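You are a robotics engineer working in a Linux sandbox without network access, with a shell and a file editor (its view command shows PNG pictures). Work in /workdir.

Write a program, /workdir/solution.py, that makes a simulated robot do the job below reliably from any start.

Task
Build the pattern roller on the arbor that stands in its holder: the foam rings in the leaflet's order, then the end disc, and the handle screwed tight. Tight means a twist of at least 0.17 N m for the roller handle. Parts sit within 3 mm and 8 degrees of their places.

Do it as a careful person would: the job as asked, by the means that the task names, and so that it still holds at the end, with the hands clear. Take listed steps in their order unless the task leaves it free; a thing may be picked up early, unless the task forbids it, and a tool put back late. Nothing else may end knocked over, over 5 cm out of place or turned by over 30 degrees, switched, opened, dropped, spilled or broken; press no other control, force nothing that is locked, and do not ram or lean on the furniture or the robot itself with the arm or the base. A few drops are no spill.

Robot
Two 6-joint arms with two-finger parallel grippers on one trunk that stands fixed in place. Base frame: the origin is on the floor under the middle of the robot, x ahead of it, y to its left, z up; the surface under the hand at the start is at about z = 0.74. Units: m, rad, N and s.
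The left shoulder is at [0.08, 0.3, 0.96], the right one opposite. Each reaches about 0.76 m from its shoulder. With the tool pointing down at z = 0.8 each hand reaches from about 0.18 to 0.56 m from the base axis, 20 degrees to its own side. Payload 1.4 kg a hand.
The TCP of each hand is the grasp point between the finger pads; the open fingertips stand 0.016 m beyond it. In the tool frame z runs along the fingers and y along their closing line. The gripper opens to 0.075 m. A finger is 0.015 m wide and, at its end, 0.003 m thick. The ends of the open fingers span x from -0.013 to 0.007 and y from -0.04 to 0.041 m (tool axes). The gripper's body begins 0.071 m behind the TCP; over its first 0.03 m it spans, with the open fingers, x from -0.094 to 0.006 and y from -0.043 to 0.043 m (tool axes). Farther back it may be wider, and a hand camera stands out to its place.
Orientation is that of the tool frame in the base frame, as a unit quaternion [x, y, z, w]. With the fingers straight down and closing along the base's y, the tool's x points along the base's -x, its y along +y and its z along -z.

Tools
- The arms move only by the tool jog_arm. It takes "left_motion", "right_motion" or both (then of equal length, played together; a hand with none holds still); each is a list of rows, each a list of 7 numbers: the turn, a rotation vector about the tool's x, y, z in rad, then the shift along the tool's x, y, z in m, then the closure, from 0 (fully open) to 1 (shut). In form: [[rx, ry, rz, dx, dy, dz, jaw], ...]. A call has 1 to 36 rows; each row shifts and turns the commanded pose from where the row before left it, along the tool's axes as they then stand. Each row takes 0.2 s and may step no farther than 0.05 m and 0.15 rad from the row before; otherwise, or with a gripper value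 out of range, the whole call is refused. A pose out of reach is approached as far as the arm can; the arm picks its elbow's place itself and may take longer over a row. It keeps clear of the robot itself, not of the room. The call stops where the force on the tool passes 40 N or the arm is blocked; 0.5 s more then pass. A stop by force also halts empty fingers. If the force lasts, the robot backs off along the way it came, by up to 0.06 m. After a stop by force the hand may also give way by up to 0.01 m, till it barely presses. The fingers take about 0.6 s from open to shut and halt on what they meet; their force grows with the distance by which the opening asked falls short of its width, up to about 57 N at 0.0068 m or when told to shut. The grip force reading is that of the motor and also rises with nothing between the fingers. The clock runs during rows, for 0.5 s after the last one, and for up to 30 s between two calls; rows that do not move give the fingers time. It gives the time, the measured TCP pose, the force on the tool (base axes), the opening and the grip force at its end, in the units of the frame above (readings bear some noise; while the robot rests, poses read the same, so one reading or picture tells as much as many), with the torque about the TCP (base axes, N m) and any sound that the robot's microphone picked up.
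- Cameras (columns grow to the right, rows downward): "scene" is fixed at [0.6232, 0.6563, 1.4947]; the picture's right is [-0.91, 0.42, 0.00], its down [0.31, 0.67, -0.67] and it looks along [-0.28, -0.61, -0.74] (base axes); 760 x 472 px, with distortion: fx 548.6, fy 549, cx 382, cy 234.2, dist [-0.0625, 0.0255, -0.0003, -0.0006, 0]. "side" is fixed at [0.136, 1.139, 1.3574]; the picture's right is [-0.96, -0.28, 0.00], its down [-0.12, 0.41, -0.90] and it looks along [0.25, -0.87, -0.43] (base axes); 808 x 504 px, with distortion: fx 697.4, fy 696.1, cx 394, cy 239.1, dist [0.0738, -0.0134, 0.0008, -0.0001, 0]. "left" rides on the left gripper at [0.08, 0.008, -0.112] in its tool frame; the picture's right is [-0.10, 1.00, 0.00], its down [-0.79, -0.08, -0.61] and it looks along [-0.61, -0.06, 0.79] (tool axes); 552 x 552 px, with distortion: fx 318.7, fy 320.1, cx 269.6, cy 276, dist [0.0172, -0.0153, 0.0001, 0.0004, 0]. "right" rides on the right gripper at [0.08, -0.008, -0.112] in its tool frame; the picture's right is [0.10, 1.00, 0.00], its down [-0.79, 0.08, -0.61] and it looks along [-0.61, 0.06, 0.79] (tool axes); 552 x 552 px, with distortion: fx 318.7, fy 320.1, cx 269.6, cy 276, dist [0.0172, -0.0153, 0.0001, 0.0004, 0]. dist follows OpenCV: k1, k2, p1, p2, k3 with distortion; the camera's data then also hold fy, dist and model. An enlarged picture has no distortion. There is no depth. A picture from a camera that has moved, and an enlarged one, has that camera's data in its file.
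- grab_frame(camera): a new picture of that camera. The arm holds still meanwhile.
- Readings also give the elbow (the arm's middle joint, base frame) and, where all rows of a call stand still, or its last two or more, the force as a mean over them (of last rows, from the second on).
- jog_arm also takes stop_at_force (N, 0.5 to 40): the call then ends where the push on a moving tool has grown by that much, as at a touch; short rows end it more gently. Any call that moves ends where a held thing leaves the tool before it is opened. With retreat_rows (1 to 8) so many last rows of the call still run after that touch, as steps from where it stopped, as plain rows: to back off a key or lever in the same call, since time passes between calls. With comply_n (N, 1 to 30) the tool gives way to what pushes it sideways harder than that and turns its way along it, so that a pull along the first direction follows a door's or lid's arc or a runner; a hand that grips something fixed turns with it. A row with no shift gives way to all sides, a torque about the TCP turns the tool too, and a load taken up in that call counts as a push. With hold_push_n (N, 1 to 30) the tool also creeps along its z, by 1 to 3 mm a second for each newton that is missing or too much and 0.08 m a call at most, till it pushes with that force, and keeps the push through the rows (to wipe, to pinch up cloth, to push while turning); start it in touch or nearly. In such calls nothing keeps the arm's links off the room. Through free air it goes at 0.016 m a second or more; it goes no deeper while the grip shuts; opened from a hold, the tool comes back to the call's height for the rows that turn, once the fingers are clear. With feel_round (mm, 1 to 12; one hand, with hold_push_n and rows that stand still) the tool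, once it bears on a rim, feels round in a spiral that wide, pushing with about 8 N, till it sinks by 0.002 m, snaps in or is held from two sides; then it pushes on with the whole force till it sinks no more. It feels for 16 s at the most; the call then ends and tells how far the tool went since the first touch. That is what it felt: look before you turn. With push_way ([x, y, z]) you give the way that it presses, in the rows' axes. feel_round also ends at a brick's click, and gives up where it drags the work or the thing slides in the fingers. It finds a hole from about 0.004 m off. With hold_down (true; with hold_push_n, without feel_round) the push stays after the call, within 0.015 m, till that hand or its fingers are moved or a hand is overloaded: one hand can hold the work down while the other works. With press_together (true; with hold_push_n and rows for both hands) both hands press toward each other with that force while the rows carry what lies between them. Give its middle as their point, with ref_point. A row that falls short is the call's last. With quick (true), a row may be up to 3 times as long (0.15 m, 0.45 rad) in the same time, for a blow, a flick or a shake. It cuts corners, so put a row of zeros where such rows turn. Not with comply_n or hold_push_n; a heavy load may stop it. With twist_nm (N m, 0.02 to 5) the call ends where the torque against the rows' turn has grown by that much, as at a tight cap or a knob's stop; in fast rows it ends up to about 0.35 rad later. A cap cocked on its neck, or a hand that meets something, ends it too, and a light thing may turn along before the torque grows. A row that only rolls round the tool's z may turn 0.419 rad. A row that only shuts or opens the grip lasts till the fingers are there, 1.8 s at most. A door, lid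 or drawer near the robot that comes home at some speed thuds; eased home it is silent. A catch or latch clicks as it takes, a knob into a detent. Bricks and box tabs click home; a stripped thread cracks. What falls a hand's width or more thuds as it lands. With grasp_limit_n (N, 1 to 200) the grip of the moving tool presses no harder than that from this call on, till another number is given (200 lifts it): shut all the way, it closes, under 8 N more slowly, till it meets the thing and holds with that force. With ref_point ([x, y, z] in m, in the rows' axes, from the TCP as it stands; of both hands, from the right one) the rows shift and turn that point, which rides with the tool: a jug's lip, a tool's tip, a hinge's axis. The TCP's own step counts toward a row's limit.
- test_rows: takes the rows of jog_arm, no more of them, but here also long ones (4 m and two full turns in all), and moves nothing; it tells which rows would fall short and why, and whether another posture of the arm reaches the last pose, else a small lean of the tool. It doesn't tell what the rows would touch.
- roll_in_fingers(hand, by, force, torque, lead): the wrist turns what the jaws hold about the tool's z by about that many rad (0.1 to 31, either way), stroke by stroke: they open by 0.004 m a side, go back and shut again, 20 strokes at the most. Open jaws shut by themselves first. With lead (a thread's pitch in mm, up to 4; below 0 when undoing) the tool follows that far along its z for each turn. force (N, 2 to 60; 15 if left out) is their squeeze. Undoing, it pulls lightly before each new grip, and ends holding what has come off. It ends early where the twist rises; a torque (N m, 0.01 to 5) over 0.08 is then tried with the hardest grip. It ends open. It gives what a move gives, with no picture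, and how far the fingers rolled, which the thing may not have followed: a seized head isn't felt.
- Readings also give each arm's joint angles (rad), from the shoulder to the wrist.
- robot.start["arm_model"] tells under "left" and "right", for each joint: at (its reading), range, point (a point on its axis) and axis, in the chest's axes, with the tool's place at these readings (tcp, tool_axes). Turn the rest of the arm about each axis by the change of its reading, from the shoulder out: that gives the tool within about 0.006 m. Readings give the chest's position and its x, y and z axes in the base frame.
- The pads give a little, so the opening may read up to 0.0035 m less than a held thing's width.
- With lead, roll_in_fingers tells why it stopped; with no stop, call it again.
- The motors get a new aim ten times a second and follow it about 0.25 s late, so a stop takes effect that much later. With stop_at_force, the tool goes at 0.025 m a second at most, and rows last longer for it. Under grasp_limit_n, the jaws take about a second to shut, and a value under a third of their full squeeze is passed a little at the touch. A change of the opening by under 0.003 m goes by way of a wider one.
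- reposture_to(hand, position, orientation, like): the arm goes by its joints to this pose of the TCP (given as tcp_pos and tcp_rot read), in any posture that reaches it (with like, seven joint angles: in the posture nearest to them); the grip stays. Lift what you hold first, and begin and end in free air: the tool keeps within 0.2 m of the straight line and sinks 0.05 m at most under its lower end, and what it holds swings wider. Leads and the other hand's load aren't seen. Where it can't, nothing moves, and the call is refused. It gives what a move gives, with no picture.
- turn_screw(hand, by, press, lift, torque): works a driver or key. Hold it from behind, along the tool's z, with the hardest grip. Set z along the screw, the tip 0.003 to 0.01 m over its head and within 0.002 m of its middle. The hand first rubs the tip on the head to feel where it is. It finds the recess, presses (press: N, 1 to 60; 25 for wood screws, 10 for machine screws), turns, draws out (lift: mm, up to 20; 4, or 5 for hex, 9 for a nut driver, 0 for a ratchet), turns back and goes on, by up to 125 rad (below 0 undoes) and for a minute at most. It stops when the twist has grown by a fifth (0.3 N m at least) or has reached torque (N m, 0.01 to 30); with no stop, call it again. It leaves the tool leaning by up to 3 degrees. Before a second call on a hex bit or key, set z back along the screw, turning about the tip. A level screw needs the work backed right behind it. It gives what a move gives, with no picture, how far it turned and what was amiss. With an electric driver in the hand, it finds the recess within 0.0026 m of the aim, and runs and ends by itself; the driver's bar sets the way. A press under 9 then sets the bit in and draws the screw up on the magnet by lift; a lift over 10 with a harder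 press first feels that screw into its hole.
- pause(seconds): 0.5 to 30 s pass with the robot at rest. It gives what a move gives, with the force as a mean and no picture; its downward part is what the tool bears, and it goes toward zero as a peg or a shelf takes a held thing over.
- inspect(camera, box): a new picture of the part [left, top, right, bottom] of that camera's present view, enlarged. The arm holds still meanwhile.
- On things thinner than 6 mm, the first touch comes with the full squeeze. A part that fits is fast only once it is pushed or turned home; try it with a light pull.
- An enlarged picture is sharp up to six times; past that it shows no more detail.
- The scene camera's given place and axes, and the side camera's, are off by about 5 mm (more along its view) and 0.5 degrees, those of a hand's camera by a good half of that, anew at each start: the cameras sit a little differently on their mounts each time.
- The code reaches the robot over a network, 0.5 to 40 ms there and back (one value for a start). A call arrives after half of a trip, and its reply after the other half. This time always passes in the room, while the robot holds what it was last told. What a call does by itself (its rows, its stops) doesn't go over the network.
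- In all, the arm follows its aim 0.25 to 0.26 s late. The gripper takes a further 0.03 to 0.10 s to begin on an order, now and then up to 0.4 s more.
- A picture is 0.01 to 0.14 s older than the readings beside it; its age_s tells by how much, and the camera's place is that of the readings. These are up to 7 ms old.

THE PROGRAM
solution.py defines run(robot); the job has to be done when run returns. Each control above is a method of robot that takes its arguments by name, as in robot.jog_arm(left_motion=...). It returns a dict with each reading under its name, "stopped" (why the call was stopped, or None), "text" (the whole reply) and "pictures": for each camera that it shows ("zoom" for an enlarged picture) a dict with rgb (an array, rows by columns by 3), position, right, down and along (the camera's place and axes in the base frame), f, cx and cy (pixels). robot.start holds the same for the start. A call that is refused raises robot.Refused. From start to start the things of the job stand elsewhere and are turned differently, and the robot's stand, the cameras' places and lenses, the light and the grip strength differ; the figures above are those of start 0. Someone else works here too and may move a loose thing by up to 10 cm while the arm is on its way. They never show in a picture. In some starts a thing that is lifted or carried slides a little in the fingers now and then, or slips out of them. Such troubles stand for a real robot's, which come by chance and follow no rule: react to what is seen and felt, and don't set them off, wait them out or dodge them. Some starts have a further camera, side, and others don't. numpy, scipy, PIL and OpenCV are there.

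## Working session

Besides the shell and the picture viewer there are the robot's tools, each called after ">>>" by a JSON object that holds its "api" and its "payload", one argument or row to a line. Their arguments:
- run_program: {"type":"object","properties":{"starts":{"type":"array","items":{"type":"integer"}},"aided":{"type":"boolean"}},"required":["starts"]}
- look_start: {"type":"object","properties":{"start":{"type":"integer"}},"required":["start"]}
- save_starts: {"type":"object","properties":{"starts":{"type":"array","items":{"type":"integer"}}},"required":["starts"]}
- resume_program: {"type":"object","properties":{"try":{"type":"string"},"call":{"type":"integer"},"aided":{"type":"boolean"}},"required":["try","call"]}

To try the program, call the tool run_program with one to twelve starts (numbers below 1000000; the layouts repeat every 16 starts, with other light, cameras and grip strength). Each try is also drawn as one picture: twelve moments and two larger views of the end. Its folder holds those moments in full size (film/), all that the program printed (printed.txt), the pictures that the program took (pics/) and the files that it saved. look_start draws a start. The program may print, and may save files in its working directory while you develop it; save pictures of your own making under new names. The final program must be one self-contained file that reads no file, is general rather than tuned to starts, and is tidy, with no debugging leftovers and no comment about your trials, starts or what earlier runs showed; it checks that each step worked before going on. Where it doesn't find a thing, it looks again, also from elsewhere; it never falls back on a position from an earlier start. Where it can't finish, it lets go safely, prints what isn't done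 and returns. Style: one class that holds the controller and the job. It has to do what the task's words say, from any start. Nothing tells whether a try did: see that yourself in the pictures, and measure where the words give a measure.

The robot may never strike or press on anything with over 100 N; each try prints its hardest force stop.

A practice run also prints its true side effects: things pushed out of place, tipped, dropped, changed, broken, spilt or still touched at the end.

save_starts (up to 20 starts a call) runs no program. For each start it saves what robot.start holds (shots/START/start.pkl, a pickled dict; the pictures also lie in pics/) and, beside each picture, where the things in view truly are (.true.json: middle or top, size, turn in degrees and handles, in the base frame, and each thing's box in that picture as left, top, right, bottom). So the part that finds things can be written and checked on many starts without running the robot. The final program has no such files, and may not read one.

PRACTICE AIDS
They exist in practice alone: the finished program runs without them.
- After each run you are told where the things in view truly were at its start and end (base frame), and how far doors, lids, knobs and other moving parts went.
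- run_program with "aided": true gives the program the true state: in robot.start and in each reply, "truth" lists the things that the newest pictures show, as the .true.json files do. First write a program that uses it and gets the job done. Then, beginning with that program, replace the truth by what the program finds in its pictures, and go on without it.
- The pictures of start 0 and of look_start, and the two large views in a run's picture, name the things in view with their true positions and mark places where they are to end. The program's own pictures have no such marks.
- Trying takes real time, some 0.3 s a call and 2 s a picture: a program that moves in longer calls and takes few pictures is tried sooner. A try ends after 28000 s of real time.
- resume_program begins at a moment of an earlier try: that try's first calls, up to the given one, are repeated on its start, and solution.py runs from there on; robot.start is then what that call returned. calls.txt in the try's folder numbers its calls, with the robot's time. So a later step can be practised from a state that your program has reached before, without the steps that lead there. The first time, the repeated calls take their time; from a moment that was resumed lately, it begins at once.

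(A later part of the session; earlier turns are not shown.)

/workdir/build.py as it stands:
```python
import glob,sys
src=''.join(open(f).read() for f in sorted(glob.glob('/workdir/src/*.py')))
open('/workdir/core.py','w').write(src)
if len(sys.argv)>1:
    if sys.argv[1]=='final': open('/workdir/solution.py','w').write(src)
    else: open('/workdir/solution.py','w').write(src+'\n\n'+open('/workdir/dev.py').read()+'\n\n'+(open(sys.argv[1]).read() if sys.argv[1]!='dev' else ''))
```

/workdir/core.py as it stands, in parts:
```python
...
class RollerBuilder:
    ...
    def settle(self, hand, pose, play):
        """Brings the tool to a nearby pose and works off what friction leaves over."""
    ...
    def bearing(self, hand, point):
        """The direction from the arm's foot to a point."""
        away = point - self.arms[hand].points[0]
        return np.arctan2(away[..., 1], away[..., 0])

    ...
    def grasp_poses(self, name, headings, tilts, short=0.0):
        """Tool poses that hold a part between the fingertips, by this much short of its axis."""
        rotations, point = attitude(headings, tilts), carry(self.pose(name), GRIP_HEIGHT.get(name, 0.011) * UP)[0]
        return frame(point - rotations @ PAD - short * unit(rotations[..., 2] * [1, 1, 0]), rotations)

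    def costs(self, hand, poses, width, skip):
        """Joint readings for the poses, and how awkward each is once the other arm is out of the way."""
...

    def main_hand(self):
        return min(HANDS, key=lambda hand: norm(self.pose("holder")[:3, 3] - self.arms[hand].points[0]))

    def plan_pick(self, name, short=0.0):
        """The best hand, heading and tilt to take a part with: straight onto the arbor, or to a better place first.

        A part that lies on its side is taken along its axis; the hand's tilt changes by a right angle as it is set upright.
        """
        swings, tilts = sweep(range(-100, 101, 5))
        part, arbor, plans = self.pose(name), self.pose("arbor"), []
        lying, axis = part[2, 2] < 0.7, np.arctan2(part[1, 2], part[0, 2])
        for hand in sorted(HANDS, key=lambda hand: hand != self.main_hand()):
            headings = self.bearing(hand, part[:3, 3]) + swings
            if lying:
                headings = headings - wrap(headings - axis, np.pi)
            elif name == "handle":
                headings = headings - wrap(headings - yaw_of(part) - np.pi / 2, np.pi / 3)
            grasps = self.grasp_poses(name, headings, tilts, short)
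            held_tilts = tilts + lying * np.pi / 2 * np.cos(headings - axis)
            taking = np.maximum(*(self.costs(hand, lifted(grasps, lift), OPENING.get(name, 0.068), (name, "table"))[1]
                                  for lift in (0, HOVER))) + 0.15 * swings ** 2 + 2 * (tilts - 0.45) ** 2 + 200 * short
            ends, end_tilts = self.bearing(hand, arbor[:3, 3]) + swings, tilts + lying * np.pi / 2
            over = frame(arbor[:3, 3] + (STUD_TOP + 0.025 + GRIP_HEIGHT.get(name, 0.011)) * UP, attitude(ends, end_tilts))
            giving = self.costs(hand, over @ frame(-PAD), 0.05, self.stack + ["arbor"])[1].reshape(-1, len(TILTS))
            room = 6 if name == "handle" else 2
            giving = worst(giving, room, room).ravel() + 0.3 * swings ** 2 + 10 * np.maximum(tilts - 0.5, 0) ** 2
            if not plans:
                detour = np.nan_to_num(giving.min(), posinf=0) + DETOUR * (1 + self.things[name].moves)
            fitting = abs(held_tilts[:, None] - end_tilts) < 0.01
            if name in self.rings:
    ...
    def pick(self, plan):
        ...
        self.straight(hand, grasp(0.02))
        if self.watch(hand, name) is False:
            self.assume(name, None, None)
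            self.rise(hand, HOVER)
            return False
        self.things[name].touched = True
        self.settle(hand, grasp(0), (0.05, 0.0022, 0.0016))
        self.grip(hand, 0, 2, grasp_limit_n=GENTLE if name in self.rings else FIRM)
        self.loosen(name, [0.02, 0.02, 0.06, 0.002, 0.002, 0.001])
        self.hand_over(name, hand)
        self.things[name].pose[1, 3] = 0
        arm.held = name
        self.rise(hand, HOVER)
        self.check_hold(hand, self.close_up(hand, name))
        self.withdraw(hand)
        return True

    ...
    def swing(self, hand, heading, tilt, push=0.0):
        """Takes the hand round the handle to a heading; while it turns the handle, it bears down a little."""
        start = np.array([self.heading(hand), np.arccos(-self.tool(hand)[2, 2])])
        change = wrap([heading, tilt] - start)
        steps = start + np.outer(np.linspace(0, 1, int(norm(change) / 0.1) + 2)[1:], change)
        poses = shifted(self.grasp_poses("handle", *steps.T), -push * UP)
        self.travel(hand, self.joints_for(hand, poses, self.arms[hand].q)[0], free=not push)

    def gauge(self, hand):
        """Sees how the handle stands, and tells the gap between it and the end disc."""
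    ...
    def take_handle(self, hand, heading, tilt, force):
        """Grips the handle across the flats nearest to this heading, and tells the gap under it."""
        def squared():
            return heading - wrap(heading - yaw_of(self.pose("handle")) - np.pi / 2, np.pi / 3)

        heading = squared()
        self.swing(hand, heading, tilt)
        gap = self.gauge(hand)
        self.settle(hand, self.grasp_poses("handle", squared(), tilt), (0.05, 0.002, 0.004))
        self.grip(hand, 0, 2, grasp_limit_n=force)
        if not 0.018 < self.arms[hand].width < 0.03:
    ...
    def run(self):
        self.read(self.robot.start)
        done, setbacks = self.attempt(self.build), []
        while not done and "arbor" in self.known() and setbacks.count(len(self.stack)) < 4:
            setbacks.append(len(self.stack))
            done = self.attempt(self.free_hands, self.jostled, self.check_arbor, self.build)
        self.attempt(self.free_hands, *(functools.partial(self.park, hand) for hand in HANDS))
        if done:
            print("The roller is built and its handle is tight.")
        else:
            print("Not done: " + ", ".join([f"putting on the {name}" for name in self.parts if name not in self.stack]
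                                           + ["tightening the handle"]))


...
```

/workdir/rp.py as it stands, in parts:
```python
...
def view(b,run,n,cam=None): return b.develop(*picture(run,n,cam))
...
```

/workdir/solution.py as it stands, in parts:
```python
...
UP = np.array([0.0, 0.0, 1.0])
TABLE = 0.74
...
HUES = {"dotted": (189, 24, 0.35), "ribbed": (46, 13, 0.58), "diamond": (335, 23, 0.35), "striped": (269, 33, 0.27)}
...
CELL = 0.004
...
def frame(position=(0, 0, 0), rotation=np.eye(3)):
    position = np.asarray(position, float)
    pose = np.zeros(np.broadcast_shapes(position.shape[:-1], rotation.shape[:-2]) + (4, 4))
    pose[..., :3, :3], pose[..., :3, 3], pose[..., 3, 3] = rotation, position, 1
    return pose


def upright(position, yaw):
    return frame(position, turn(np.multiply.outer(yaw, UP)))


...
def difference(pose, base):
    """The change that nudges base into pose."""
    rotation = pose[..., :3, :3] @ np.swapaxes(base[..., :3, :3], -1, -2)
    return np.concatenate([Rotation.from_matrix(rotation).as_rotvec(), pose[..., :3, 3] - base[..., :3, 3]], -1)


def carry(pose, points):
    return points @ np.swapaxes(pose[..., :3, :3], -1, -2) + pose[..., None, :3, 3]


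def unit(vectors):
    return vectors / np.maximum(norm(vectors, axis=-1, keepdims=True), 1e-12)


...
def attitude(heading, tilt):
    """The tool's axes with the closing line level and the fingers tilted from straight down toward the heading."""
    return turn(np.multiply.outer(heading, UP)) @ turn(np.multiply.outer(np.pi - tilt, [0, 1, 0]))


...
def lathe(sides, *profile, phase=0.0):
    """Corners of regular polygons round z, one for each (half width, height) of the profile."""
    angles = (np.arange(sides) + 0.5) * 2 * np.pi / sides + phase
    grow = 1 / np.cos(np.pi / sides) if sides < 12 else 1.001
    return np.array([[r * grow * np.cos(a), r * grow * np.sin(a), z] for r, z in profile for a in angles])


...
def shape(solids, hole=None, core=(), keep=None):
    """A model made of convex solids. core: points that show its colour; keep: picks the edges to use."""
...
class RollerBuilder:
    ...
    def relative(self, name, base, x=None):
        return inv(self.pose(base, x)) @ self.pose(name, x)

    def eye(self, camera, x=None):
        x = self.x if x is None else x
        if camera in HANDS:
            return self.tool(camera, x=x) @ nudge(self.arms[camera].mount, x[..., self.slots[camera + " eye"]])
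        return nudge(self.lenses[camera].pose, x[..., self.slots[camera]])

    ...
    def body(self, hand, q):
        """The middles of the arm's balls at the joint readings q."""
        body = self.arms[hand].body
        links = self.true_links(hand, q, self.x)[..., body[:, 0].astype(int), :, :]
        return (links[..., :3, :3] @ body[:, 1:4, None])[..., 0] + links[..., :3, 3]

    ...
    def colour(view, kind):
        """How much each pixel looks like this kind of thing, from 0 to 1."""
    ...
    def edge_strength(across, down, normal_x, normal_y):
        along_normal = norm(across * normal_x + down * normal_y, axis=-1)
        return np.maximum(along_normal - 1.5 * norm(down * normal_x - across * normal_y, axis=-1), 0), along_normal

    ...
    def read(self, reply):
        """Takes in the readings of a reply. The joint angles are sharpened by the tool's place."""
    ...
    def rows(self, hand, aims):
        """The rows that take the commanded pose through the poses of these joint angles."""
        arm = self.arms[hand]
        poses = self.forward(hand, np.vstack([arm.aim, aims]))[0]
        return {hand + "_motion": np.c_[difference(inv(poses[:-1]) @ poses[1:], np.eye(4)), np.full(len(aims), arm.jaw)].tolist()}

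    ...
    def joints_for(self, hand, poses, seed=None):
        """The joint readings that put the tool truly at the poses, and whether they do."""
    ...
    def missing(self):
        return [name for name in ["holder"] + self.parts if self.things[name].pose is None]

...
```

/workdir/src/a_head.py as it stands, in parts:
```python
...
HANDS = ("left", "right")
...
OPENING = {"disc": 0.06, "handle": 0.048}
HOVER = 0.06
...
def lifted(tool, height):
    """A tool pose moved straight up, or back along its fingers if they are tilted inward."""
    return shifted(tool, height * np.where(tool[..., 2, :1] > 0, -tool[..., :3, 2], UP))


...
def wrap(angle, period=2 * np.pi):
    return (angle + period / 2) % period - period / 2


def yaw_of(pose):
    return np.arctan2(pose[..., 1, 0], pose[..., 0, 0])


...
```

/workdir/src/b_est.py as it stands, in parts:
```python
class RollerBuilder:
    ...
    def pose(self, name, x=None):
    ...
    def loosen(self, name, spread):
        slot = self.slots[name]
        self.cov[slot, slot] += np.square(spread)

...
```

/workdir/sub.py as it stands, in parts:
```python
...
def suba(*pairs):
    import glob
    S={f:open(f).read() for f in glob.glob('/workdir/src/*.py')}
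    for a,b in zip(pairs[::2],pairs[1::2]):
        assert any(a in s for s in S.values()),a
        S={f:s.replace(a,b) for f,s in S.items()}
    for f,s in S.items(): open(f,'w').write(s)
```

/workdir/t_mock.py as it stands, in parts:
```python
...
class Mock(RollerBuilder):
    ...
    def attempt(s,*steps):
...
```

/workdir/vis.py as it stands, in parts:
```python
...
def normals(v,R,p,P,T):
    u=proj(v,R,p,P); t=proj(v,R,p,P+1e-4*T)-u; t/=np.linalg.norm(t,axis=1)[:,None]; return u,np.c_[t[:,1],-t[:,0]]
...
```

```bash
cd /workdir && cat t_mock.py x5.py; cat dev.py | head -120
```

```text
# kinematic mock: runs the job's planning on random layouts.  t_mock.py first last
import os; os.environ['OMP_NUM_THREADS']=os.environ['OPENBLAS_NUM_THREADS']='1'
from rp import *
import time
cv2.setNumThreads(1)
class Refused(Exception): pass
class Mock(RollerBuilder):
    def look(s,*a,**k): return None
    def observe(s,*a,**k): return True
    def scan(s,v): pass
    def anchor(s,h): pass
    def hunt(s,w):
        for n in s.missing(): s.assume(n,None,s.true[n])
        return True
    def check_arbor(s): pass
    def grip(s,hand,width,rows=3,**k):
        a=s.arms[hand]; a.jaw=closure(width)
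        if width==0:
            n=min([n for n in s.parts if n in s.known()],key=lambda n:norm(s.relative(n,hand)[:3,3]-[0,0,.02])); width={'disc':.039,'handle':.0235}.get(n,.045)
        a.width=width
    def travel(s,hand,corners,jaw=None,step=.035,free=True):
        a=s.arms[hand]
        if jaw is not None: a.width=.075*(1-jaw)
        path=s.subdivide(hand,[a.q,*corners],.008,.05)
        near=lambda q:norm((s.tool(hand,q)[:2,3]-s.pose('arbor')[:2,3]))<.04
        skip=['table']+([s.target] if s.target and not a.held else [])+(s.stack+['arbor','holder'] if near(path[0]) and near(path[-1]) else [])+(s.stack+['arbor'] if 'handle' in s.stack else [])
        g=s.clearance(hand,path,None,skip)[0].min()
        if g<-0.002: s.out.append(f'GAP{g*1e3:.0f}@{sys._getframe(1).f_code.co_name}/{sys._getframe(2).f_code.co_name}')
        a.q=np.array(corners[-1])
    def pick(s,p):
        s.true[p.name]=s.pose(p.name); s.target=p.name
        s.out.append(f"{p.name[:3]}{p.hand[0]}{p.cost:.1f}{'' if p.direct else '*'}"+(str(np.round(s.pose(p.name)[:2,3]*1e3).astype(int).tolist()).replace(' ','') if p.cost>5 else ''))
        return super().pick(p)
    def screw(s):
        hand=s.main_hand(); tilt,first,last=s.plan_strokes(hand); s.swing(hand,first,tilt); s.swing(hand,last,tilt)
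    def attempt(s,*steps):
        try:
            for f in steps: f()
        except RuntimeError as e:
            m=[n for n in s.parts if n in str(e) and 'reach' in str(e)]
            t=f'<{e}{np.round(s.true[m[0]][:2,3]*1e3) if m else ""}>'
            if t not in s.out: s.out.append(t)
            return False
        return True
def layout(seed):
    rng=np.random.default_rng(seed); b=snapshot(f'tmp/first/{seed%16}.pkl'); b.__class__=Mock; b.out=[]; b.target=None
    b.robot=Record(Refused=Refused); H=b.pose('holder'); R=turn(UP*(np.radians(-45) if seed%16==14 else 0)); P=[]
    bare=b.room.copy()
    for n in b.parts:
        r=POSTS.get(n,POSTS['ring'])[0][0]
        while True:
            q=np.array([rng.uniform(-.27,.2),rng.uniform(-.3,.3),0]); p=H[:3,3]+R@q; p[2]=TABLE
            sh=min(norm(p[:2]-[.08,y]) for y in(.3,-.3)); L=carry(inv(b.pose('leaflet')),p)[0]
            if norm(q)<.335 and abs(q).max()>.042+r and .14<sh<.655 and p[0]>.195 and L[2]>(r+.008)*.866 and all(norm(p-o)>.063 for o in P) and b.room_at(p)>r: break
        P.append(p); b.assume(n,None,upright(p,rng.uniform(0,6.28)))
    b.true={n:b.pose(n) for n in b.parts}
    return b
def play(seed):
    b=layout(seed); t=time.time(); b.read=lambda r:None; b.robot.start=None
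    import io
    with contextlib.redirect_stdout(io.StringIO()) as f: b.run()
    print(seed,'OK  ' if 'built' in f.getvalue() else 'FAIL',np.round(b.pose('holder')[:2,3]*1e3).astype(int),' '.join(b.out),f'{time.time()-t:.0f}s',flush=True)
if __name__=='__main__':
    for seed in (range(*map(int,sys.argv[1].split(':'))) if ':' in sys.argv[1] else map(int,sys.argv[1:])): play(seed)
class Dropper(Dev):
    carrying = False
    def drop(s, hand, phase):
        key = (len(s.stack), phase)
        if key in DROPS:
            DROPS.remove(key); arm = s.arms[hand]; n = arm.held
            s.grip(hand, arm.width + 0.008, 3); s.grip(hand, 0, 6); s.look('scene'); log('>> DROPPED', n, phase)
            log('NOW', [(t['centre'], t['yaw'], t['tilt']) for t in TAP.truth or [] if {'handle': 'roller handle'}.get(n, s.things[n].kind) in t['name']])
            raise RuntimeError('test drop')
    def go(s, hand, goal, width=None):
        if s.carrying and (len(s.stack), 'carry') in DROPS:
            path = s.subdivide(hand, [s.arms[hand].q, *s.route(hand, goal, width)], 0.03, 0.1)
            s.travel(hand, path[:max(1, int(RNG.uniform(.1, .85) * len(path)))]); s.carrying = False
            s.drop(hand, 'carry')
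        super().go(hand, goal, width)
    def bring(s, hand):
        s.drop(hand, 'lift'); s.carrying = True
        try: y = super().bring(hand)
        finally: s.carrying = False
        s.drop(hand, 'over'); return y
    def line_up(s, hand, *a):
        super().line_up(hand, *a); s.drop(hand, 'lined')
def run(robot):
    global DROPS, RNG
    RNG = np.random.default_rng(int(robot.start['pictures']['scene']['rgb'].sum()))
    ph = ['lift', 'carry', 'carry', 'over', 'lined']
    DROPS = [(int(i), str(RNG.choice(ph))) for i in [*RNG.choice(7, 2, replace=False), 7, 8]]
    b = begin(robot); b.__class__ = Dropper; log('DROPS', DROPS)
    try: b.run()
    except Exception: log(traceback.format_exc()); raise
    log('END', f't={b.reply.get("t")} real={time.time() - T0:.0f} cpu={time.process_time():.0f}')
import sys, os, pickle, time, traceback
sys.path.insert(0, '/workdir')
import draw
np.set_printoptions(precision=1, suppress=True, linewidth=220, floatmode='fixed')
LOG = open('log.txt', 'w', buffering=1); os.makedirs('dbg', exist_ok=True); os.makedirs('snap', exist_ok=True)
T0 = time.time()
class Tap:
    def __init__(s, robot, n=0):
        s.r = robot; s.start = robot.start; s.Refused = robot.Refused; s.n = n; s.f = open('replies.pkl', 'wb'); s.truth = robot.start.get('truth')
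        pickle.dump((0, 'start', None, robot.start), s.f)
    def __getattr__(s, name):
        def call(**k):
            s.n += 1
            try: r = getattr(s.r, name)(**k)
            except s.Refused as e:
                log('REFUSED', name, e); pickle.dump((s.n, name, k, str(e)), s.f); raise
            s.truth = r.get('truth', s.truth)
            pickle.dump((s.n, name, k, {**r, 'pictures': {c: {a: b for a, b in p.items() if a != 'rgb'} for c, p in r['pictures'].items()}}), s.f); s.f.flush()
            extra = [l for l in r['text'].split('\n') if not l.startswith(('t:', 'left_', 'right_', 'chest', 'left joints', 'right joints', 'stops so far')) and 'f, cx and cy' not in l]
            if name not in ('inspect', 'grab_frame') and (extra or r['stopped']): log('TEXT', r['stopped'], extra)
            return r
        return call
TAP = None
def log(*a): print(f'[{TAP.n if TAP else 0}]', *a, file=LOG)
def deg(a): return np.degrees(a)
def six(d): return f'{deg(d[:3])} {d[3:]*1e3}'
class Dev(RollerBuilder):
    def snap(s, tag):
        pickle.dump({k: v for k, v in s.__dict__.items() if k not in ('robot', 'shapes', 'things', 'reply')} | {'things': {n: (t.kind, t.parent, t.pose) for n, t in s.things.items()}, 'reply': {k: v for k, v in s.reply.items() if k != 'pictures'}}, open(f'snap/{TAP.n:04d}_{tag}.pkl', 'wb'))
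    @classmethod
    def load(cls, robot, path):
        s = cls(Record(start=pickle.load(open('/workdir/shots/0/start.pkl', 'rb')))); d = pickle.load(open(path, 'rb'))
        for h in HANDS: d['arms'][h] = Record(**{**vars(s.arms[h]), **vars(d['arms'][h])})
        s.__dict__.update(d); s.robot = robot
        s.things = {n: Record(moves=0, touched=False, kind=k, parent=p, pose=T, shape=finger_shape(round(s.arms[p].width, 3)) if k == 'fingers' else s.shapes[k]) for n, (k, p, T) in s.things.items()}
        return s
    def fit(s, view, name, *a, **k):
        f = s.lastfit = super().fit(view, name, *a, **k); return f
    def observe(s, view, name, *a, **k):
        ok = super().observe(view, name, *a, **k); f = s.lastfit
        if f is not None:
            log(f'   obs {view.camera} {name}: {ok} m{f.match:.2f} c{f.colour:.2f} o{f.odd:.1f} s{f.share:.2f}')
            if ok is False or (view.camera in HANDS and view.f > 400) or view.f > 2000:
                try: cv2.imwrite(f'dbg/{TAP.n:04d}_{view.camera[:2]}_{name.replace(" ", "")}.jpg', draw.crop(s, view, name, f, 390, f'{TAP.n} {ok}'))
                except Exception: pass
        return ok
    def search(s, view, name, *a, **k):
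        ok = super().search(view, name, *a, **k)
        log('   search', view.camera, name, ok, s.pose(name)[:3, 3] * 1e3 if ok else ''); return ok
    def travel(s, hand, corners, *a, **k):
        arm = s.arms[hand]; q0 = arm.q; super().travel(hand, corners, *a, **k)
        log('   travel', hand, len(corners), 'err', (arm.q - corners[-1]) * 1e3, difference(s.tool(hand), s.tool(hand, corners[-1]))[3:] * 1e3, 'mv', (corners[-1] - q0) * 1e3 if abs(corners[-1] - q0).max() < .05 else '')
    def sight(s, hand, *a, **k):
        s.state(hand, 'moved'); super().sight(hand, *a, **k); s.state(hand, 'seen ')
    def check_hold(s, hand, view):
        n = s.arms[hand].held; a = s.relative(n, hand); super().check_hold(hand, view); c = difference(s.relative(n, hand), a)
        if norm(c[3:]) > 0.002 or norm(c[:3]) > 0.08: log('SLID', n, six(c))
    def enter(s, hand, *a, **k):
        super().enter(hand, *a, **k); s.state(hand, 'entered'); s.true(s.arms[hand].held)
    def let_go(s, hand, *a, **k):
        n = s.arms[hand].held; s.state(hand, 'let_go'); super().let_go(hand, *a, **k); s.true(n)
    def gauge(s, hand):
        s.snap('gauge'); g = super().gauge(hand); log('GAP %.2f' % (g * 1e3), six(difference(s.relative('handle', 'arbor'), upright([0, 0, 0], yaw_of(s.relative('handle', 'arbor')))))); s.true('handle'); return g
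    def twist(s, hand, *a, **k):
        h = s.heading(hand); t = super().twist(hand, *a, **k); log('STROKE %.0f -> %.0f' % (deg(h), deg(s.heading(hand))), t, s.reply[hand + '_contact_force'], s.arms[hand].width); return t
    def plan_strokes(s, hand):
        p = super().plan_strokes(hand); log('STROKES', deg(np.array(p))); return p
    def state(s, hand, tag=''):
        r = s.reply; arm = s.arms[hand]
        log(tag, 'rel', six(difference(s.relative(arm.held, 'arbor'), upright([0, 0, 0], np.round(yaw_of(s.relative(arm.held, 'arbor')) / (np.pi / 2)) * np.pi / 2 if arm.held in s.rings else yaw_of(s.relative(arm.held, 'arbor'))))) if arm.held else '', 'F', r.get(hand + '_mean force', r[hand + '_contact_force']), r[hand + '_ft_torque'], 'w', arm.width, r[hand + '_grip_force'])
    def true(s, name):
        k = {'holder': 'arbor', 'handle': 'roller handle'}.get(name, s.things[name].kind); p = s.pose(name)
        c = [t for t in TAP.truth or [] if k in t['name']]
        if c:
            t = min(c, key=lambda t: norm(p[:3, 3] - t['centre'])); log('TRUE', name, t['centre'], t['yaw'], t['tilt'], t['foot_top_z'], 'est', p[:3, 3] * 1e3, '%.1f' % deg(yaw_of(p)))
def _traced(n):
    def f(s, *a, **k):
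        if n in SNAP: s.snap(n)
        log('>>', n, *[(' '.join(f'{u}={np.round(v, 2).tolist()}' if isinstance(v, (float, tuple)) else f'{u}={v}' for u, v in vars(x).items() if not isinstance(v, np.ndarray)) if isinstance(x, Record) else x) for x in a if not isinstance(x, np.ndarray)], f't={s.reply.get("t")} real={time.time() - T0:.0f} cpu={time.process_time():.0f}')
        try: return getattr(RollerBuilder, n)(s, *a, **k)
        except RuntimeError as e: log('!!', n, e); raise
    return f
SNAP = ('pick', 'fetch', 'mount', 'screw', 'free_hands', 'check_arbor', 'start_thread', 'line_up', 'set_down', 'hunt')
for _n in SNAP + ('survey', 'bring', 'park', 'vantage', 'anchor', 'unscrew', 'find_bore'):
    if hasattr(RollerBuilder, _n): setattr(Dev, _n, _traced(_n))
def begin(robot, snap=None):
    global TAP
    TAP = Tap(robot, int(os.path.basename(snap)[:4]) if snap else 0)
    return Dev.load(TAP, snap) if snap else Dev(TAP)
def run(robot):
    b = begin(robot)
    try: b.run()
    except Exception: log(traceback.format_exc()); raise
    import resource; log('END', resource.getrusage(0).ru_maxrss // 1024, 'MB', f't={b.reply.get("t")} real={time.time() - T0:.0f} cpu={time.process_time():.0f}')
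```

```bash
cd /workdir && cp -r src src_v5 && cat sub.py && python3 - <<'E'
from sub import *
suba('''            headings = self.bearing(hand, part[:3, 3]) + swings
            if lying:
                headings = headings - wrap(headings - axis, np.pi)
            elif name == "handle":
                headings = headings - wrap(headings - yaw_of(part) - np.pi / 2, np.pi / 3)
            grasps = self.grasp_poses(name, headings, tilts, short)
            held_tilts = tilts + lying * np.pi / 2 * np.cos(headings - axis)
            taking = np.maximum(*(self.costs(hand, lifted(grasps, lift), OPENING.get(name, 0.068), (name, "table"))[1]
                                  for lift in (0, HOVER))) + 0.15 * swings ** 2 + 2 * (tilts - 0.45) ** 2 + 200 * short
''','''            headings, skews = self.bearing(hand, part[:3, 3]) + swings, 0
            if lying:
                headings = headings - wrap(headings - axis, np.pi)
            elif name == "handle":
                headings = headings - np.clip(self.off_flats(headings), -0.05, 0.05)
                skews = abs(self.off_flats(headings))
            grasps = self.grasp_poses(name, headings, tilts, short)
            held_tilts = tilts + lying * np.pi / 2 * np.cos(headings - axis)
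            taking = np.maximum(*(self.costs(hand, lifted(grasps, lift), OPENING.get(name, 0.068), (name, "table"))[1]
                                  for lift in (0, HOVER)))
            taking += 0.15 * swings ** 2 + 2 * (tilts - 0.45) ** 2 + 200 * short + 50 * skews
''',
'''    def main_hand(self):
''','''    def off_flats(self, heading):
        """By how much fingers at this heading are turned from the nearest flats of the upright handle."""
        return wrap(heading - yaw_of(self.pose("handle")) - np.pi / 2, np.pi / 3)

    def main_hand(self):
''',
'''self.loosen(name, [0.02, 0.02, 0.06, 0.002, 0.002, 0.001])''','''self.loosen(name, [0.02, 0.02, 0.12 if name == "handle" else 0.06, 0.002, 0.002, 0.001])''',
'''        def squared():
            return heading - wrap(heading - yaw_of(self.pose("handle")) - np.pi / 2, np.pi / 3)

        heading = squared()
        self.swing(hand, heading, tilt)
        gap = self.gauge(hand)
        self.settle(hand, self.grasp_poses("handle", squared(), tilt), (0.05, 0.002, 0.004))
''','''        heading -= self.off_flats(heading)
        self.swing(hand, heading, tilt)
        gap = self.gauge(hand)
        self.settle(hand, self.grasp_poses("handle", heading - self.off_flats(heading), tilt), (0.05, 0.002, 0.004))
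''',
'''        self.attempt(self.free_hands, *(functools.partial(self.park, hand) for hand in HANDS))
''','''        self.attempt(self.free_hands)
        for hand in HANDS:
            self.attempt(functools.partial(self.park, hand))
''')
E
python3 build.py final; (python3 t_mock.py 21 0 2 4 6 8 10 12 14 > tmp/mockA.txt 2>&1 & python3 t_mock.py 1 3 5 7 9 11 13 15 > tmp/mockB.txt 2>&1; wait); cat tmp/mockA.txt tmp/mockB.txt
```

```text
def sub(f,*pairs):
    f='/workdir/'+(f if f in('dev.py','rp.py') else 'src/'+f); s=open(f).read()
    for a,b in zip(pairs[::2],pairs[1::2]):
        assert s.count(a)>=1,(f,a); s=s.replace(a,b)
    open(f,'w').write(s)
def meth(f,name,text):
    """replace a method (or append if absent)"""
    import re
    f='/workdir/src/'+f; s=open(f).read(); m=re.search(r'^(    @staticmethod\n)?    def '+name+r'\(.*?(?=^    def |^    @|^    # -----|^\S|\Z)',s,re.S|re.M)
    tail=m.group(0)[len(m.group(0).rstrip('\n')):]
    open(f,'w').write(s[:m.start()]+(text.strip('\n')+tail if text else '')+s[m.end():])
def suba(*pairs):
    import glob
    S={f:open(f).read() for f in glob.glob('/workdir/src/*.py')}
    for a,b in zip(pairs[::2],pairs[1::2]):
        assert any(a in s for s in S.values()),a
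        S={f:s.replace(a,b) for f,s in S.items()}
    for f,s in S.items(): open(f,'w').write(s)
21 OK   [460  48] dotl0.0 ribl0.3 dial0.3 strl0.1 diar1.5 ribr0.4 dotr0.1 disl0.0 hanr12.9*[530,46] hanl0.0 19s
0 OK   [463  97] dotl0.0 ribl0.0 dial0.0 strl1.0 dial0.0 ribl1.0 dotl2.6* dotl0.0 disl4.0 hanr1.9* hanl0.0 19s
2 OK   [460   2] dotl0.3 ribl0.0 diar0.0 strl0.1 diar1.6 ribl0.0 dotl0.5 disr0.0 hanl0.0 15s
4 OK   [464 102] dotl0.1 ribl0.0 dial0.1 strl0.0 diar1.9 ribl0.0 dotr0.5 disr0.7 hanl0.0 13s
6 OK   [460 -48] dotr0.0 ribr0.0 dial0.1 strr0.0 diar1.0 ribl0.1 dotr0.2 disr0.0 hanr0.7 12s
8 OK   [514  47] dotl0.1 ribl0.1 dial0.1 strl0.5 dial0.1 ribl0.2 dotr0.6 disl0.1 hanl0.4 13s
10 OK   [465 100] dotl0.0 ribl0.0 diar0.7 strl0.2 dial0.7 ribr0.5 dotl0.0 disl0.2 hanl0.2 14s
12 OK   [510 -49] dotr0.0 ribr0.2 diar0.2 strl0.7 diar0.2 ribr0.4 dotr0.2 disl2.3 hanr0.1 13s
14 OK   [ 503 -362] dotr0.0 ribr0.1 diar0.1 strr0.0 diar1.4 ribr0.2 dotr0.2 disr0.0 hanr2.4* hanr0.0 15s
1 OK   [464 149] dotl0.2 ribl0.0 dial0.0 strl0.0 dial0.0 ribl0.0 dotl0.2 disl1.7 hanl0.0 16s
3 OK   [508 149] dotl0.0 ribl0.0 dial0.0 strl0.0 dial0.9 ribl0.0 dotl0.6 disl0.7 hanl0.0 13s
5 OK   [460  48] dotl0.0 ribl0.2 dial0.0 strr0.3 dial0.0 ribr2.4 dotl0.0 disr0.1 hanr1.5* hanl0.0 18s
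7 OK   [462 -46] dotr0.1 ribr0.1 diar0.1 strr0.0 dial0.1 ribl0.4 dotl0.8 disr0.0 hanr1.0 14s
9 OK   [505  51] dotl0.0 ribl0.0 dial0.1 strl0.0 diar1.6 ribl0.0 dotl0.4 disr0.4 hanl0.1 14s
11 OK   [512 153] dotl0.0 ribl0.2 dial0.0 strl0.0 dial0.5 ribl0.3 dotl0.1 disl2.0 hanl0.2 14s
13 OK   [563   8] dotr0.7 ribr1.8 diar0.7 strl1.1 dial1.5 ribr0.9 dotl4.5* dotr0.8 disl0.9 hanl1.9 19s
15 OK   [467 152] dotl0.0 ribl0.1 dial0.0 strl0.0 dial4.0* dial0.0 ribl0.6 dotl0.1 disl0.0 hanl0.1 15s
```

```bash
cd /workdir && awk 'length>130{print FILENAME":"FNR": "length}' src/*.py; python3 -m pyflakes solution.py 2>&1 | head; python3 - <<'E'
import ast,re
s=open('solution.py').read(); t=ast.parse(s)
names=[n.name for n in ast.walk(t) if isinstance(n,ast.FunctionDef)]+[x.id for n in t.body if isinstance(n,ast.Assign) for g in n.targets for x in ast.walk(g) if isinstance(x,ast.Name)]
print([n for n in names if len(re.findall(r'\b'+n+r'\b',s))<2])
E
sed -n 100,122p src/c_see.py
```

```text
src/c_see.py:333: 140
src/d_move.py:210: 131
src/d_move.py:279: 134
python3.13: No module named pyflakes
['__init__']
    def hidden(points, solids, balls):
        """Which points, given in the camera's frame, lie behind one of the solids or balls."""
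        def crossed(middles, radii):
            along = np.clip(unit(points) @ middles.T, 0, norm(points, axis=1, keepdims=True))
            return (middles ** 2).sum(1) - 2 * along * (unit(points) @ middles.T) + along ** 2 < radii ** 2

        result = crossed(balls[:, :3], balls[:, 3]).any(1)
        if solids:
            bounds = np.vstack([np.c_[carry(pose, model.balls[:, :3]), model.balls[:, 3]] for pose, model, _ in solids])
            pieces = [(pose, planes, shrink) for pose, model, shrink in solids for planes in model.planes]
            for pose, planes, shrink in itertools.compress(pieces, crossed(bounds[:, :3], bounds[:, 3]).any(0)):
                normals = planes[:, :3] @ pose[:3, :3].T
                at_camera, rise = planes[:, 3] + shrink - normals @ pose[:3, 3], points @ normals.T
                share = -at_camera / np.where(abs(rise) < 1e-12, 1e-12, rise)
                result |= np.where(rise < 0, share, 0).max(1) < np.minimum(np.where(rise < 0, 1, share).min(1), 1)
        return result

    def outline(self, view, model, pose, screens, count):
        """Samples of a model's visible edges: pixels, normals, and pixel motion per change of the pose."""
        sight = -pose[:3, 3] @ pose[:3, :3] - model.edges[:, :3]
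        face_a, face_b = model.edges[:, 6:9], model.edges[:, 9:]
        front_a, front_b = (face_a * sight).sum(1) > 0, (face_b * sight).sum(1) > 0
        rows = model.edges[(front_a ^ front_b) | (front_a & ((face_a * face_b).sum(1) < 0.8))]
```

```bash
cd /workdir && awk 'length>120{print FILENAME":"FNR": "length": "$0}' src/*.py | cut -c1-175
```

```text
src/a_head.py:64: 121: GRID = np.stack(np.meshgrid(np.arange(0.05, 0.9, CELL), np.arange(-0.9, 0.9, CELL), [TABLE], indexing="ij"), -1)[:, :, 0]
src/a_head.py:181: 125:         return (norm(rows[:, :2], axis=1) < 0.015) | (abs(np.cross(unit(rows[:, :3] * [1, 1, 0]), rows[:, 3:6])[:, 2]) > 0.9)
src/a_head.py:184: 122:                  [(lathe(4, (0.00735, RING_HEIGHT)), UP), (lathe(4, (0.00735, 0)), -UP)], lathe(16, (0.018, 0.011)), keep)
src/a_head.py:215: 124:                  keep=lambda rows: (rows[:, 2] > -0.012) & ((rows[:, 0] < 0.0055) | (abs(rows[:, 1]) > width / 2 + 0.0012)))
src/b_est.py:76: 122:         offsets, sag, slack, base = (x[..., self.slots[f"{hand} {name}"]] for name in ("offsets", "sag", "slack", "base"))
src/b_est.py:154: 130:         rows += [[2, *point, 0.035] for point in np.r_[[elbow], np.linspace(0.75 * elbow + 0.25 * wrist + 0.04 * back, wrist, 9)]]
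src/c_see.py:58: 127:                 tests = [(red - blue - 0.06) / 0.1, (red - green - 0.01) / 0.04, (15 - abs(hue - 29)) / 4, (green + 1.3) / 0.3]
src/c_see.py:94: 122:         solids = [(back @ self.pose(other), self.things[other].shape, -0.0005) for other in self.known() if other != name]
src/c_see.py:96: 122:         balls = np.vstack([np.c_[carry(back, self.body(hand, arm.q)), arm.body[:, 4]] for hand, arm in self.arms.items()])
src/c_see.py:130: 123:         by_shift = view.f / points[:, 2, None, None] * (np.eye(2, 3) - points[:, :2, None] / points[:, 2, None, None] * UP)
src/c_see.py:145: 121:         strength, size = self.edge_strength(*(cv2.remap(image, grid, None, cv2.INTER_CUBIC) for image in (across, down)),
src/c_see.py:174: 124:             at = np.clip(np.round(line.pixels / scale).astype(int) + 1 + steps[:, None], 0, np.array(maps.shape[:0:-1]) - 1)
src/c_see.py:179: 126:                 score += (0.2 if thing.kind in HUES else 0.05) * self.colour(view, thing.kind)[at[..., 1], at[..., 0]].mean(1)
src/c_see.py:262: 123:         height, size = {"holder": (0.015, 0.025), "handle": (0.03, 0.01), "disc": (0.007, 0.012)}.get(kind, (0.012, 0.014))
src/c_see.py:269: 125:         """The poses near a frame at which all seven of the leaflet's ring panels show ink on paper: score, pose, colours."""
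src/c_see.py:333: 140:             drawn = self.hidden(carry(back, np.array(places)), [(back @ self.pose("leaflet"), self.shapes["leaflet"], 0)], np.zeros((0, 4)))
src/c_see.py:342: 129:         poses = [upright(0.005 * UP, yaw * np.pi) for yaw in yaws] + list(upright(0 * UP, np.radians(range(90, 270, 20))) @ side)
src/d_move.py:25: 130:         return {hand + "_motion": np.c_[difference(inv(poses[:-1]) @ poses[1:], np.eye(4)), np.full(len(aims), arm.jaw)].tolist()}
src/d_move.py:45: 123:             self.read(self.robot.reposture_to(hand=hand, position=pose[:3, 3].tolist(), like=np.insert(aim, 2, 0).tolist(),
src/d_move.py:194: 121:             rim = carry(self.relative(arm.held, hand), lathe(12, (radius - 0.004, 0.004), (radius - 0.004, top - 0.004)))
src/d_move.py:210: 131:             gap = np.minimum(gap, np.hypot(np.maximum(beside, 0), np.maximum(above, 0)) + np.minimum(np.maximum(beside, above), 0))
src/d_move.py:231: 122:             return np.clip(q + by * np.array([0, -0.6, 0.3, 0.1, 0, 0]), arm.limits[:, 0] + 0.05, arm.limits[:, 1] - 0.05)
src/d_move.py:235: 121:         ways += [[raised(q + self.random.normal(size=6) * [0.3, 0.1, 0.05, 0.3, 0.3, 0.3], self.random.uniform(0.5, 1.6))
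src/d_move.py:275: 125:         wishes = np.array(list(itertools.product((0.8, 1, 1.25, 1.6), (-0.6, -0.3, 0, 0.3, 0.6), (-0.4, -0.2, 0, 0.2, 0.4))))
src/d_move.py:279: 134:         q, reached = self.joints_for(hand, frame(target - distance * wishes[:, :1] * sight - rotations @ arm.mount[:3, 3], rotations))
src/e_survey.py:21: 127:         self.room = CELL * cv2.distanceTransform(cv2.morphologyEx(self.bare, cv2.MORPH_CLOSE, np.ones((7, 7))), cv2.DIST_L2, 5)
src/f_job.py:29: 124:         A part that lies on its side is taken along its axis; the hand's tilt changes by a right angle as it is set upright.
src/f_job.py:47: 122:             over = frame(arbor[:3, 3] + (STUD_TOP + 0.025 + GRIP_HEIGHT.get(name, 0.011)) * UP, attitude(ends, end_tilts))
src/f_job.py:60: 126:                 plans.append(Record(cost=total[i], name=name, hand=hand, grasp=(headings[i], tilts[i], short), direct=direct))
src/f_job.py:95: 124:         if name in self.missing() or (abs(difference(self.pose(name), planned)) > [0.5, 0.5, 0.15, 0.02, 0.02, 0.02]).any():
src/f_job.py:129: 123:             room = np.minimum(room, np.hypot(spots[:, 0] - x, spots[:, 1] - y) - radius - 0.3 * max(top - TABLE - 0.02, 0))
src/f_job.py:137: 121:         cost = cost[best] + above + self.costs(hand, poses, OPENING.get(name, 0.068), ("table",))[1] + 0.3 * q[:, 5] ** 2
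src/f_job.py:146: 121:         self.assume(name, None, upright([*pose[:2, 3], TABLE], yaw_of(pose)), [0.001, 0.001, 0.08, 0.004, 0.004, 0.0003])
src/f_job.py:155: 124:         swings = {hand: wrap(np.arctan2(pose[1, 2], pose[0, 2]) - self.bearing(hand, pose[:3, 3]), np.pi) for hand in HANDS}
src/f_job.py:169: 123:         middle, rim = cv2.remap(view.rgb, pixels.reshape(2, 12, 2).astype(np.float32), None, cv2.INTER_LINEAR).mean((1, 2))
src/g_mount.py:5: 123:         return self.pose("arbor") @ upright(np.multiply.outer(height, UP), yaw) @ self.relative(hand, self.arms[hand].held)
src/g_mount.py:109: 122:         cost = self.costs(hand, self.grasp_poses("handle", headings, tilts), OPENING["handle"], self.stack + ["arbor"])[1]
```

```bash
cd /workdir && cp solution.py tmp/before.py && python3 - <<'E'
from sub import *
suba(
'''GRID = np.stack(np.meshgrid(np.arange(0.05, 0.9, CELL), np.arange(-0.9, 0.9, CELL), [TABLE], indexing="ij"), -1)[:, :, 0]''',
'''GRID = np.stack(np.meshgrid(np.arange(0.05, 0.9, CELL), np.arange(-0.9, 0.9, CELL), [TABLE],
                            indexing="ij"), -1)[:, :, 0]''',
'''        return (norm(rows[:, :2], axis=1) < 0.015) | (abs(np.cross(unit(rows[:, :3] * [1, 1, 0]), rows[:, 3:6])[:, 2]) > 0.9)''',
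'''        return ((norm(rows[:, :2], axis=1) < 0.015)
                | (abs(np.cross(unit(rows[:, :3] * [1, 1, 0]), rows[:, 3:6])[:, 2]) > 0.9))''',
'''(lathe(4, (0.00735, 0)), -UP)], lathe(16, (0.018, 0.011)), keep)''','''(lathe(4, (0.00735, 0)), -UP)],
                 lathe(16, (0.018, 0.011)), keep)''',
'''                 keep=lambda rows: (rows[:, 2] > -0.012) & ((rows[:, 0] < 0.0055) | (abs(rows[:, 1]) > width / 2 + 0.0012)))''',
'''                 keep=lambda rows: ((rows[:, 2] > -0.012)
                                    & ((rows[:, 0] < 0.0055) | (abs(rows[:, 1]) > width / 2 + 0.0012))))''',
'''(x[..., self.slots[f"{hand} {name}"]] for name in''','''(x[..., self.slots[f"{hand} {name}"]]
                                     for name in''',
'''        rows += [[2, *point, 0.035] for point in np.r_''','''        rows += [[2, *point, 0.035]
                 for point in np.r_''',
'''(red - green - 0.01) / 0.04, (15 - abs(hue - 29)) / 4, (green + 1.3) / 0.3]''','''(red - green - 0.01) / 0.04, (15 - abs(hue - 29)) / 4,
                         (green + 1.3) / 0.3]''',
'''self.things[other].shape, -0.0005) for other in''','''self.things[other].shape, -0.0005)
                  for other in''',
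'''arm.body[:, 4]] for hand, arm in self.arms.items()])''','''arm.body[:, 4]]
                           for hand, arm in self.arms.items()])''',
'''        by_shift = view.f / points[:, 2, None, None] * (np.eye(2, 3) - points[:, :2, None] / points[:, 2, None, None] * UP)''',
'''        by_shift = (view.f / points[:, 2, None, None]
                    * (np.eye(2, 3) - points[:, :2, None] / points[:, 2, None, None] * UP))''',
'''        strength, size = self.edge_strength(*(cv2.remap(image, grid, None, cv2.INTER_CUBIC) for image in (across, down)),
                                            line.normals[:, None, :1], line.normals[:, None, 1:])''',
'''        strength, size = self.edge_strength(
            *(cv2.remap(image, grid, None, cv2.INTER_CUBIC) for image in (across, down)),
            line.normals[:, None, :1], line.normals[:, None, 1:])''',
'''+ 1 + steps[:, None], 0, np.array(maps.shape[:0:-1]) - 1)''','''+ 1 + steps[:, None],
                         0, np.array(maps.shape[:0:-1]) - 1)''',
'''                score += (0.2 if thing.kind in HUES else 0.05) * self.colour(view, thing.kind)[at[..., 1], at[..., 0]].mean(1)''',
'''                score += ((0.2 if thing.kind in HUES else 0.05)
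                          * self.colour(view, thing.kind)[at[..., 1], at[..., 0]].mean(1))''',
'''"handle": (0.03, 0.01), "disc": (0.007, 0.012)}.get''','''"handle": (0.03, 0.01),
                        "disc": (0.007, 0.012)}.get''',
'''"""The poses near a frame at which all seven of the leaflet's ring panels show ink on paper: score, pose, colours."""''',
'''"""The leaflet's poses near a frame at which all seven ring panels show ink on paper: score, pose, colours."""''',
'''carry(back, np.array(places)), [(back @ self.pose("leaflet")''','''carry(back, np.array(places)),
                                [(back @ self.pose("leaflet")''',
'''        poses = [upright(0.005 * UP, yaw * np.pi) for yaw in yaws] + list(upright(0 * UP, np.radians(range(90, 270, 20))) @ side)''',
'''        poses = ([upright(0.005 * UP, yaw * np.pi) for yaw in yaws]
                 + list(upright(0 * UP, np.radians(range(90, 270, 20))) @ side))''',
'''poses[1:], np.eye(4)), np.full(len(aims), arm.jaw)].tolist()}''','''poses[1:], np.eye(4)),
                                        np.full(len(aims), arm.jaw)].tolist()}''',
'''            self.read(self.robot.reposture_to(hand=hand, position=pose[:3, 3].tolist(), like=np.insert(aim, 2, 0).tolist(),
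                                              orientation=''','''            self.read(self.robot.reposture_to(
                hand=hand, position=pose[:3, 3].tolist(), like=np.insert(aim, 2, 0).tolist(),
                orientation=''',
'''rim = carry(self.relative(arm.held, hand), lathe(''','''rim = carry(self.relative(arm.held, hand),
                        lathe(''',
'''np.maximum(above, 0)) + np.minimum(np.maximum(beside, above), 0))''','''np.maximum(above, 0))
                             + np.minimum(np.maximum(beside, above), 0))''',
'''0.1, 0, 0]), arm.limits[:, 0] + 0.05,''','''0.1, 0, 0]),
                           arm.limits[:, 0] + 0.05,''',
'''0.3, 0.3, 0.3], self.random.uniform(0.5, 1.6))
                  for q in ends] + [goal] for _ in range(40)]''','''0.3, 0.3, 0.3],
                         self.random.uniform(0.5, 1.6)) for q in ends] + [goal] for _ in range(40)]''',
'''(-0.6, -0.3, 0, 0.3, 0.6), (-0.4, -0.2, 0, 0.2, 0.4))))''','''(-0.6, -0.3, 0, 0.3, 0.6),
                                                 (-0.4, -0.2, 0, 0.2, 0.4))))''',
'''        q, reached = self.joints_for(hand, frame(target - distance''','''        q, reached = self.joints_for(
            hand, frame(target - distance''',
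'''cv2.MORPH_CLOSE, np.ones((7, 7))), cv2.DIST_L2, 5)''','''cv2.MORPH_CLOSE, np.ones((7, 7))),
                                                 cv2.DIST_L2, 5)''',
'''A part that lies on its side is taken along its axis; the hand's tilt changes by a right angle as it is set upright.''',
'''A part on its side is taken along its axis; the hand's tilt changes by a right angle as it is set upright.''',
'''GRIP_HEIGHT.get(name, 0.011)) * UP, attitude(ends, end_tilts))''','''GRIP_HEIGHT.get(name, 0.011)) * UP,
                         attitude(ends, end_tilts))''',
'''grasp=(headings[i], tilts[i], short), direct=direct))''','''grasp=(headings[i], tilts[i], short),
                                    direct=direct))''',
'''        if name in self.missing() or (abs(difference(self.pose(name), planned)) > [0.5, 0.5, 0.15, 0.02, 0.02, 0.02]).any():''',
'''        if (name in self.missing()
                or (abs(difference(self.pose(name), planned)) > [0.5, 0.5, 0.15, 0.02, 0.02, 0.02]).any()):''',
'''spots[:, 1] - y) - radius - 0.3 * max(''','''spots[:, 1] - y)
                              - radius - 0.3 * max(''',
'''        cost = cost[best] + above + self.costs(hand, poses, OPENING.get(name, 0.068), ("table",))[1] + 0.3 * q[:, 5] ** 2''',
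'''        cost = (cost[best] + above + self.costs(hand, poses, OPENING.get(name, 0.068), ("table",))[1]
                + 0.3 * q[:, 5] ** 2)''',
'''yaw_of(pose)), [0.001, 0.001, 0.08,''','''yaw_of(pose)),
                    [0.001, 0.001, 0.08,''',
'''pose[:3, 3]), np.pi) for hand in HANDS}''','''pose[:3, 3]), np.pi)
                  for hand in HANDS}''',
'''.astype(np.float32), None, cv2.INTER_LINEAR).mean((1, 2))''','''.astype(np.float32), None,
                                cv2.INTER_LINEAR).mean((1, 2))''',
'''        return self.pose("arbor") @ upright(np.multiply.outer(height, UP), yaw) @ self.relative(hand, self.arms[hand].held)''',
'''        return (self.pose("arbor") @ upright(np.multiply.outer(height, UP), yaw)
                @ self.relative(hand, self.arms[hand].held))''',
'''OPENING["handle"], self.stack + ["arbor"])[1]''','''OPENING["handle"],
                          self.stack + ["arbor"])[1]''',
)
E
python3 build.py final; awk 'length>120{print FILENAME":"FNR": "length": "$0}' src/*.py; python3 - <<'E'
import ast
def norm(p):
    t=ast.parse(open(p).read())
    for n in ast.walk(t):
        if isinstance(n,(ast.FunctionDef,ast.ClassDef,ast.Module)) and ast.get_docstring(n): n.body=n.body[1:]
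    return ast.dump(t)
print(norm('/workdir/solution.py')==norm('/workdir/tmp/before.py'))
E
```

```text
True
```

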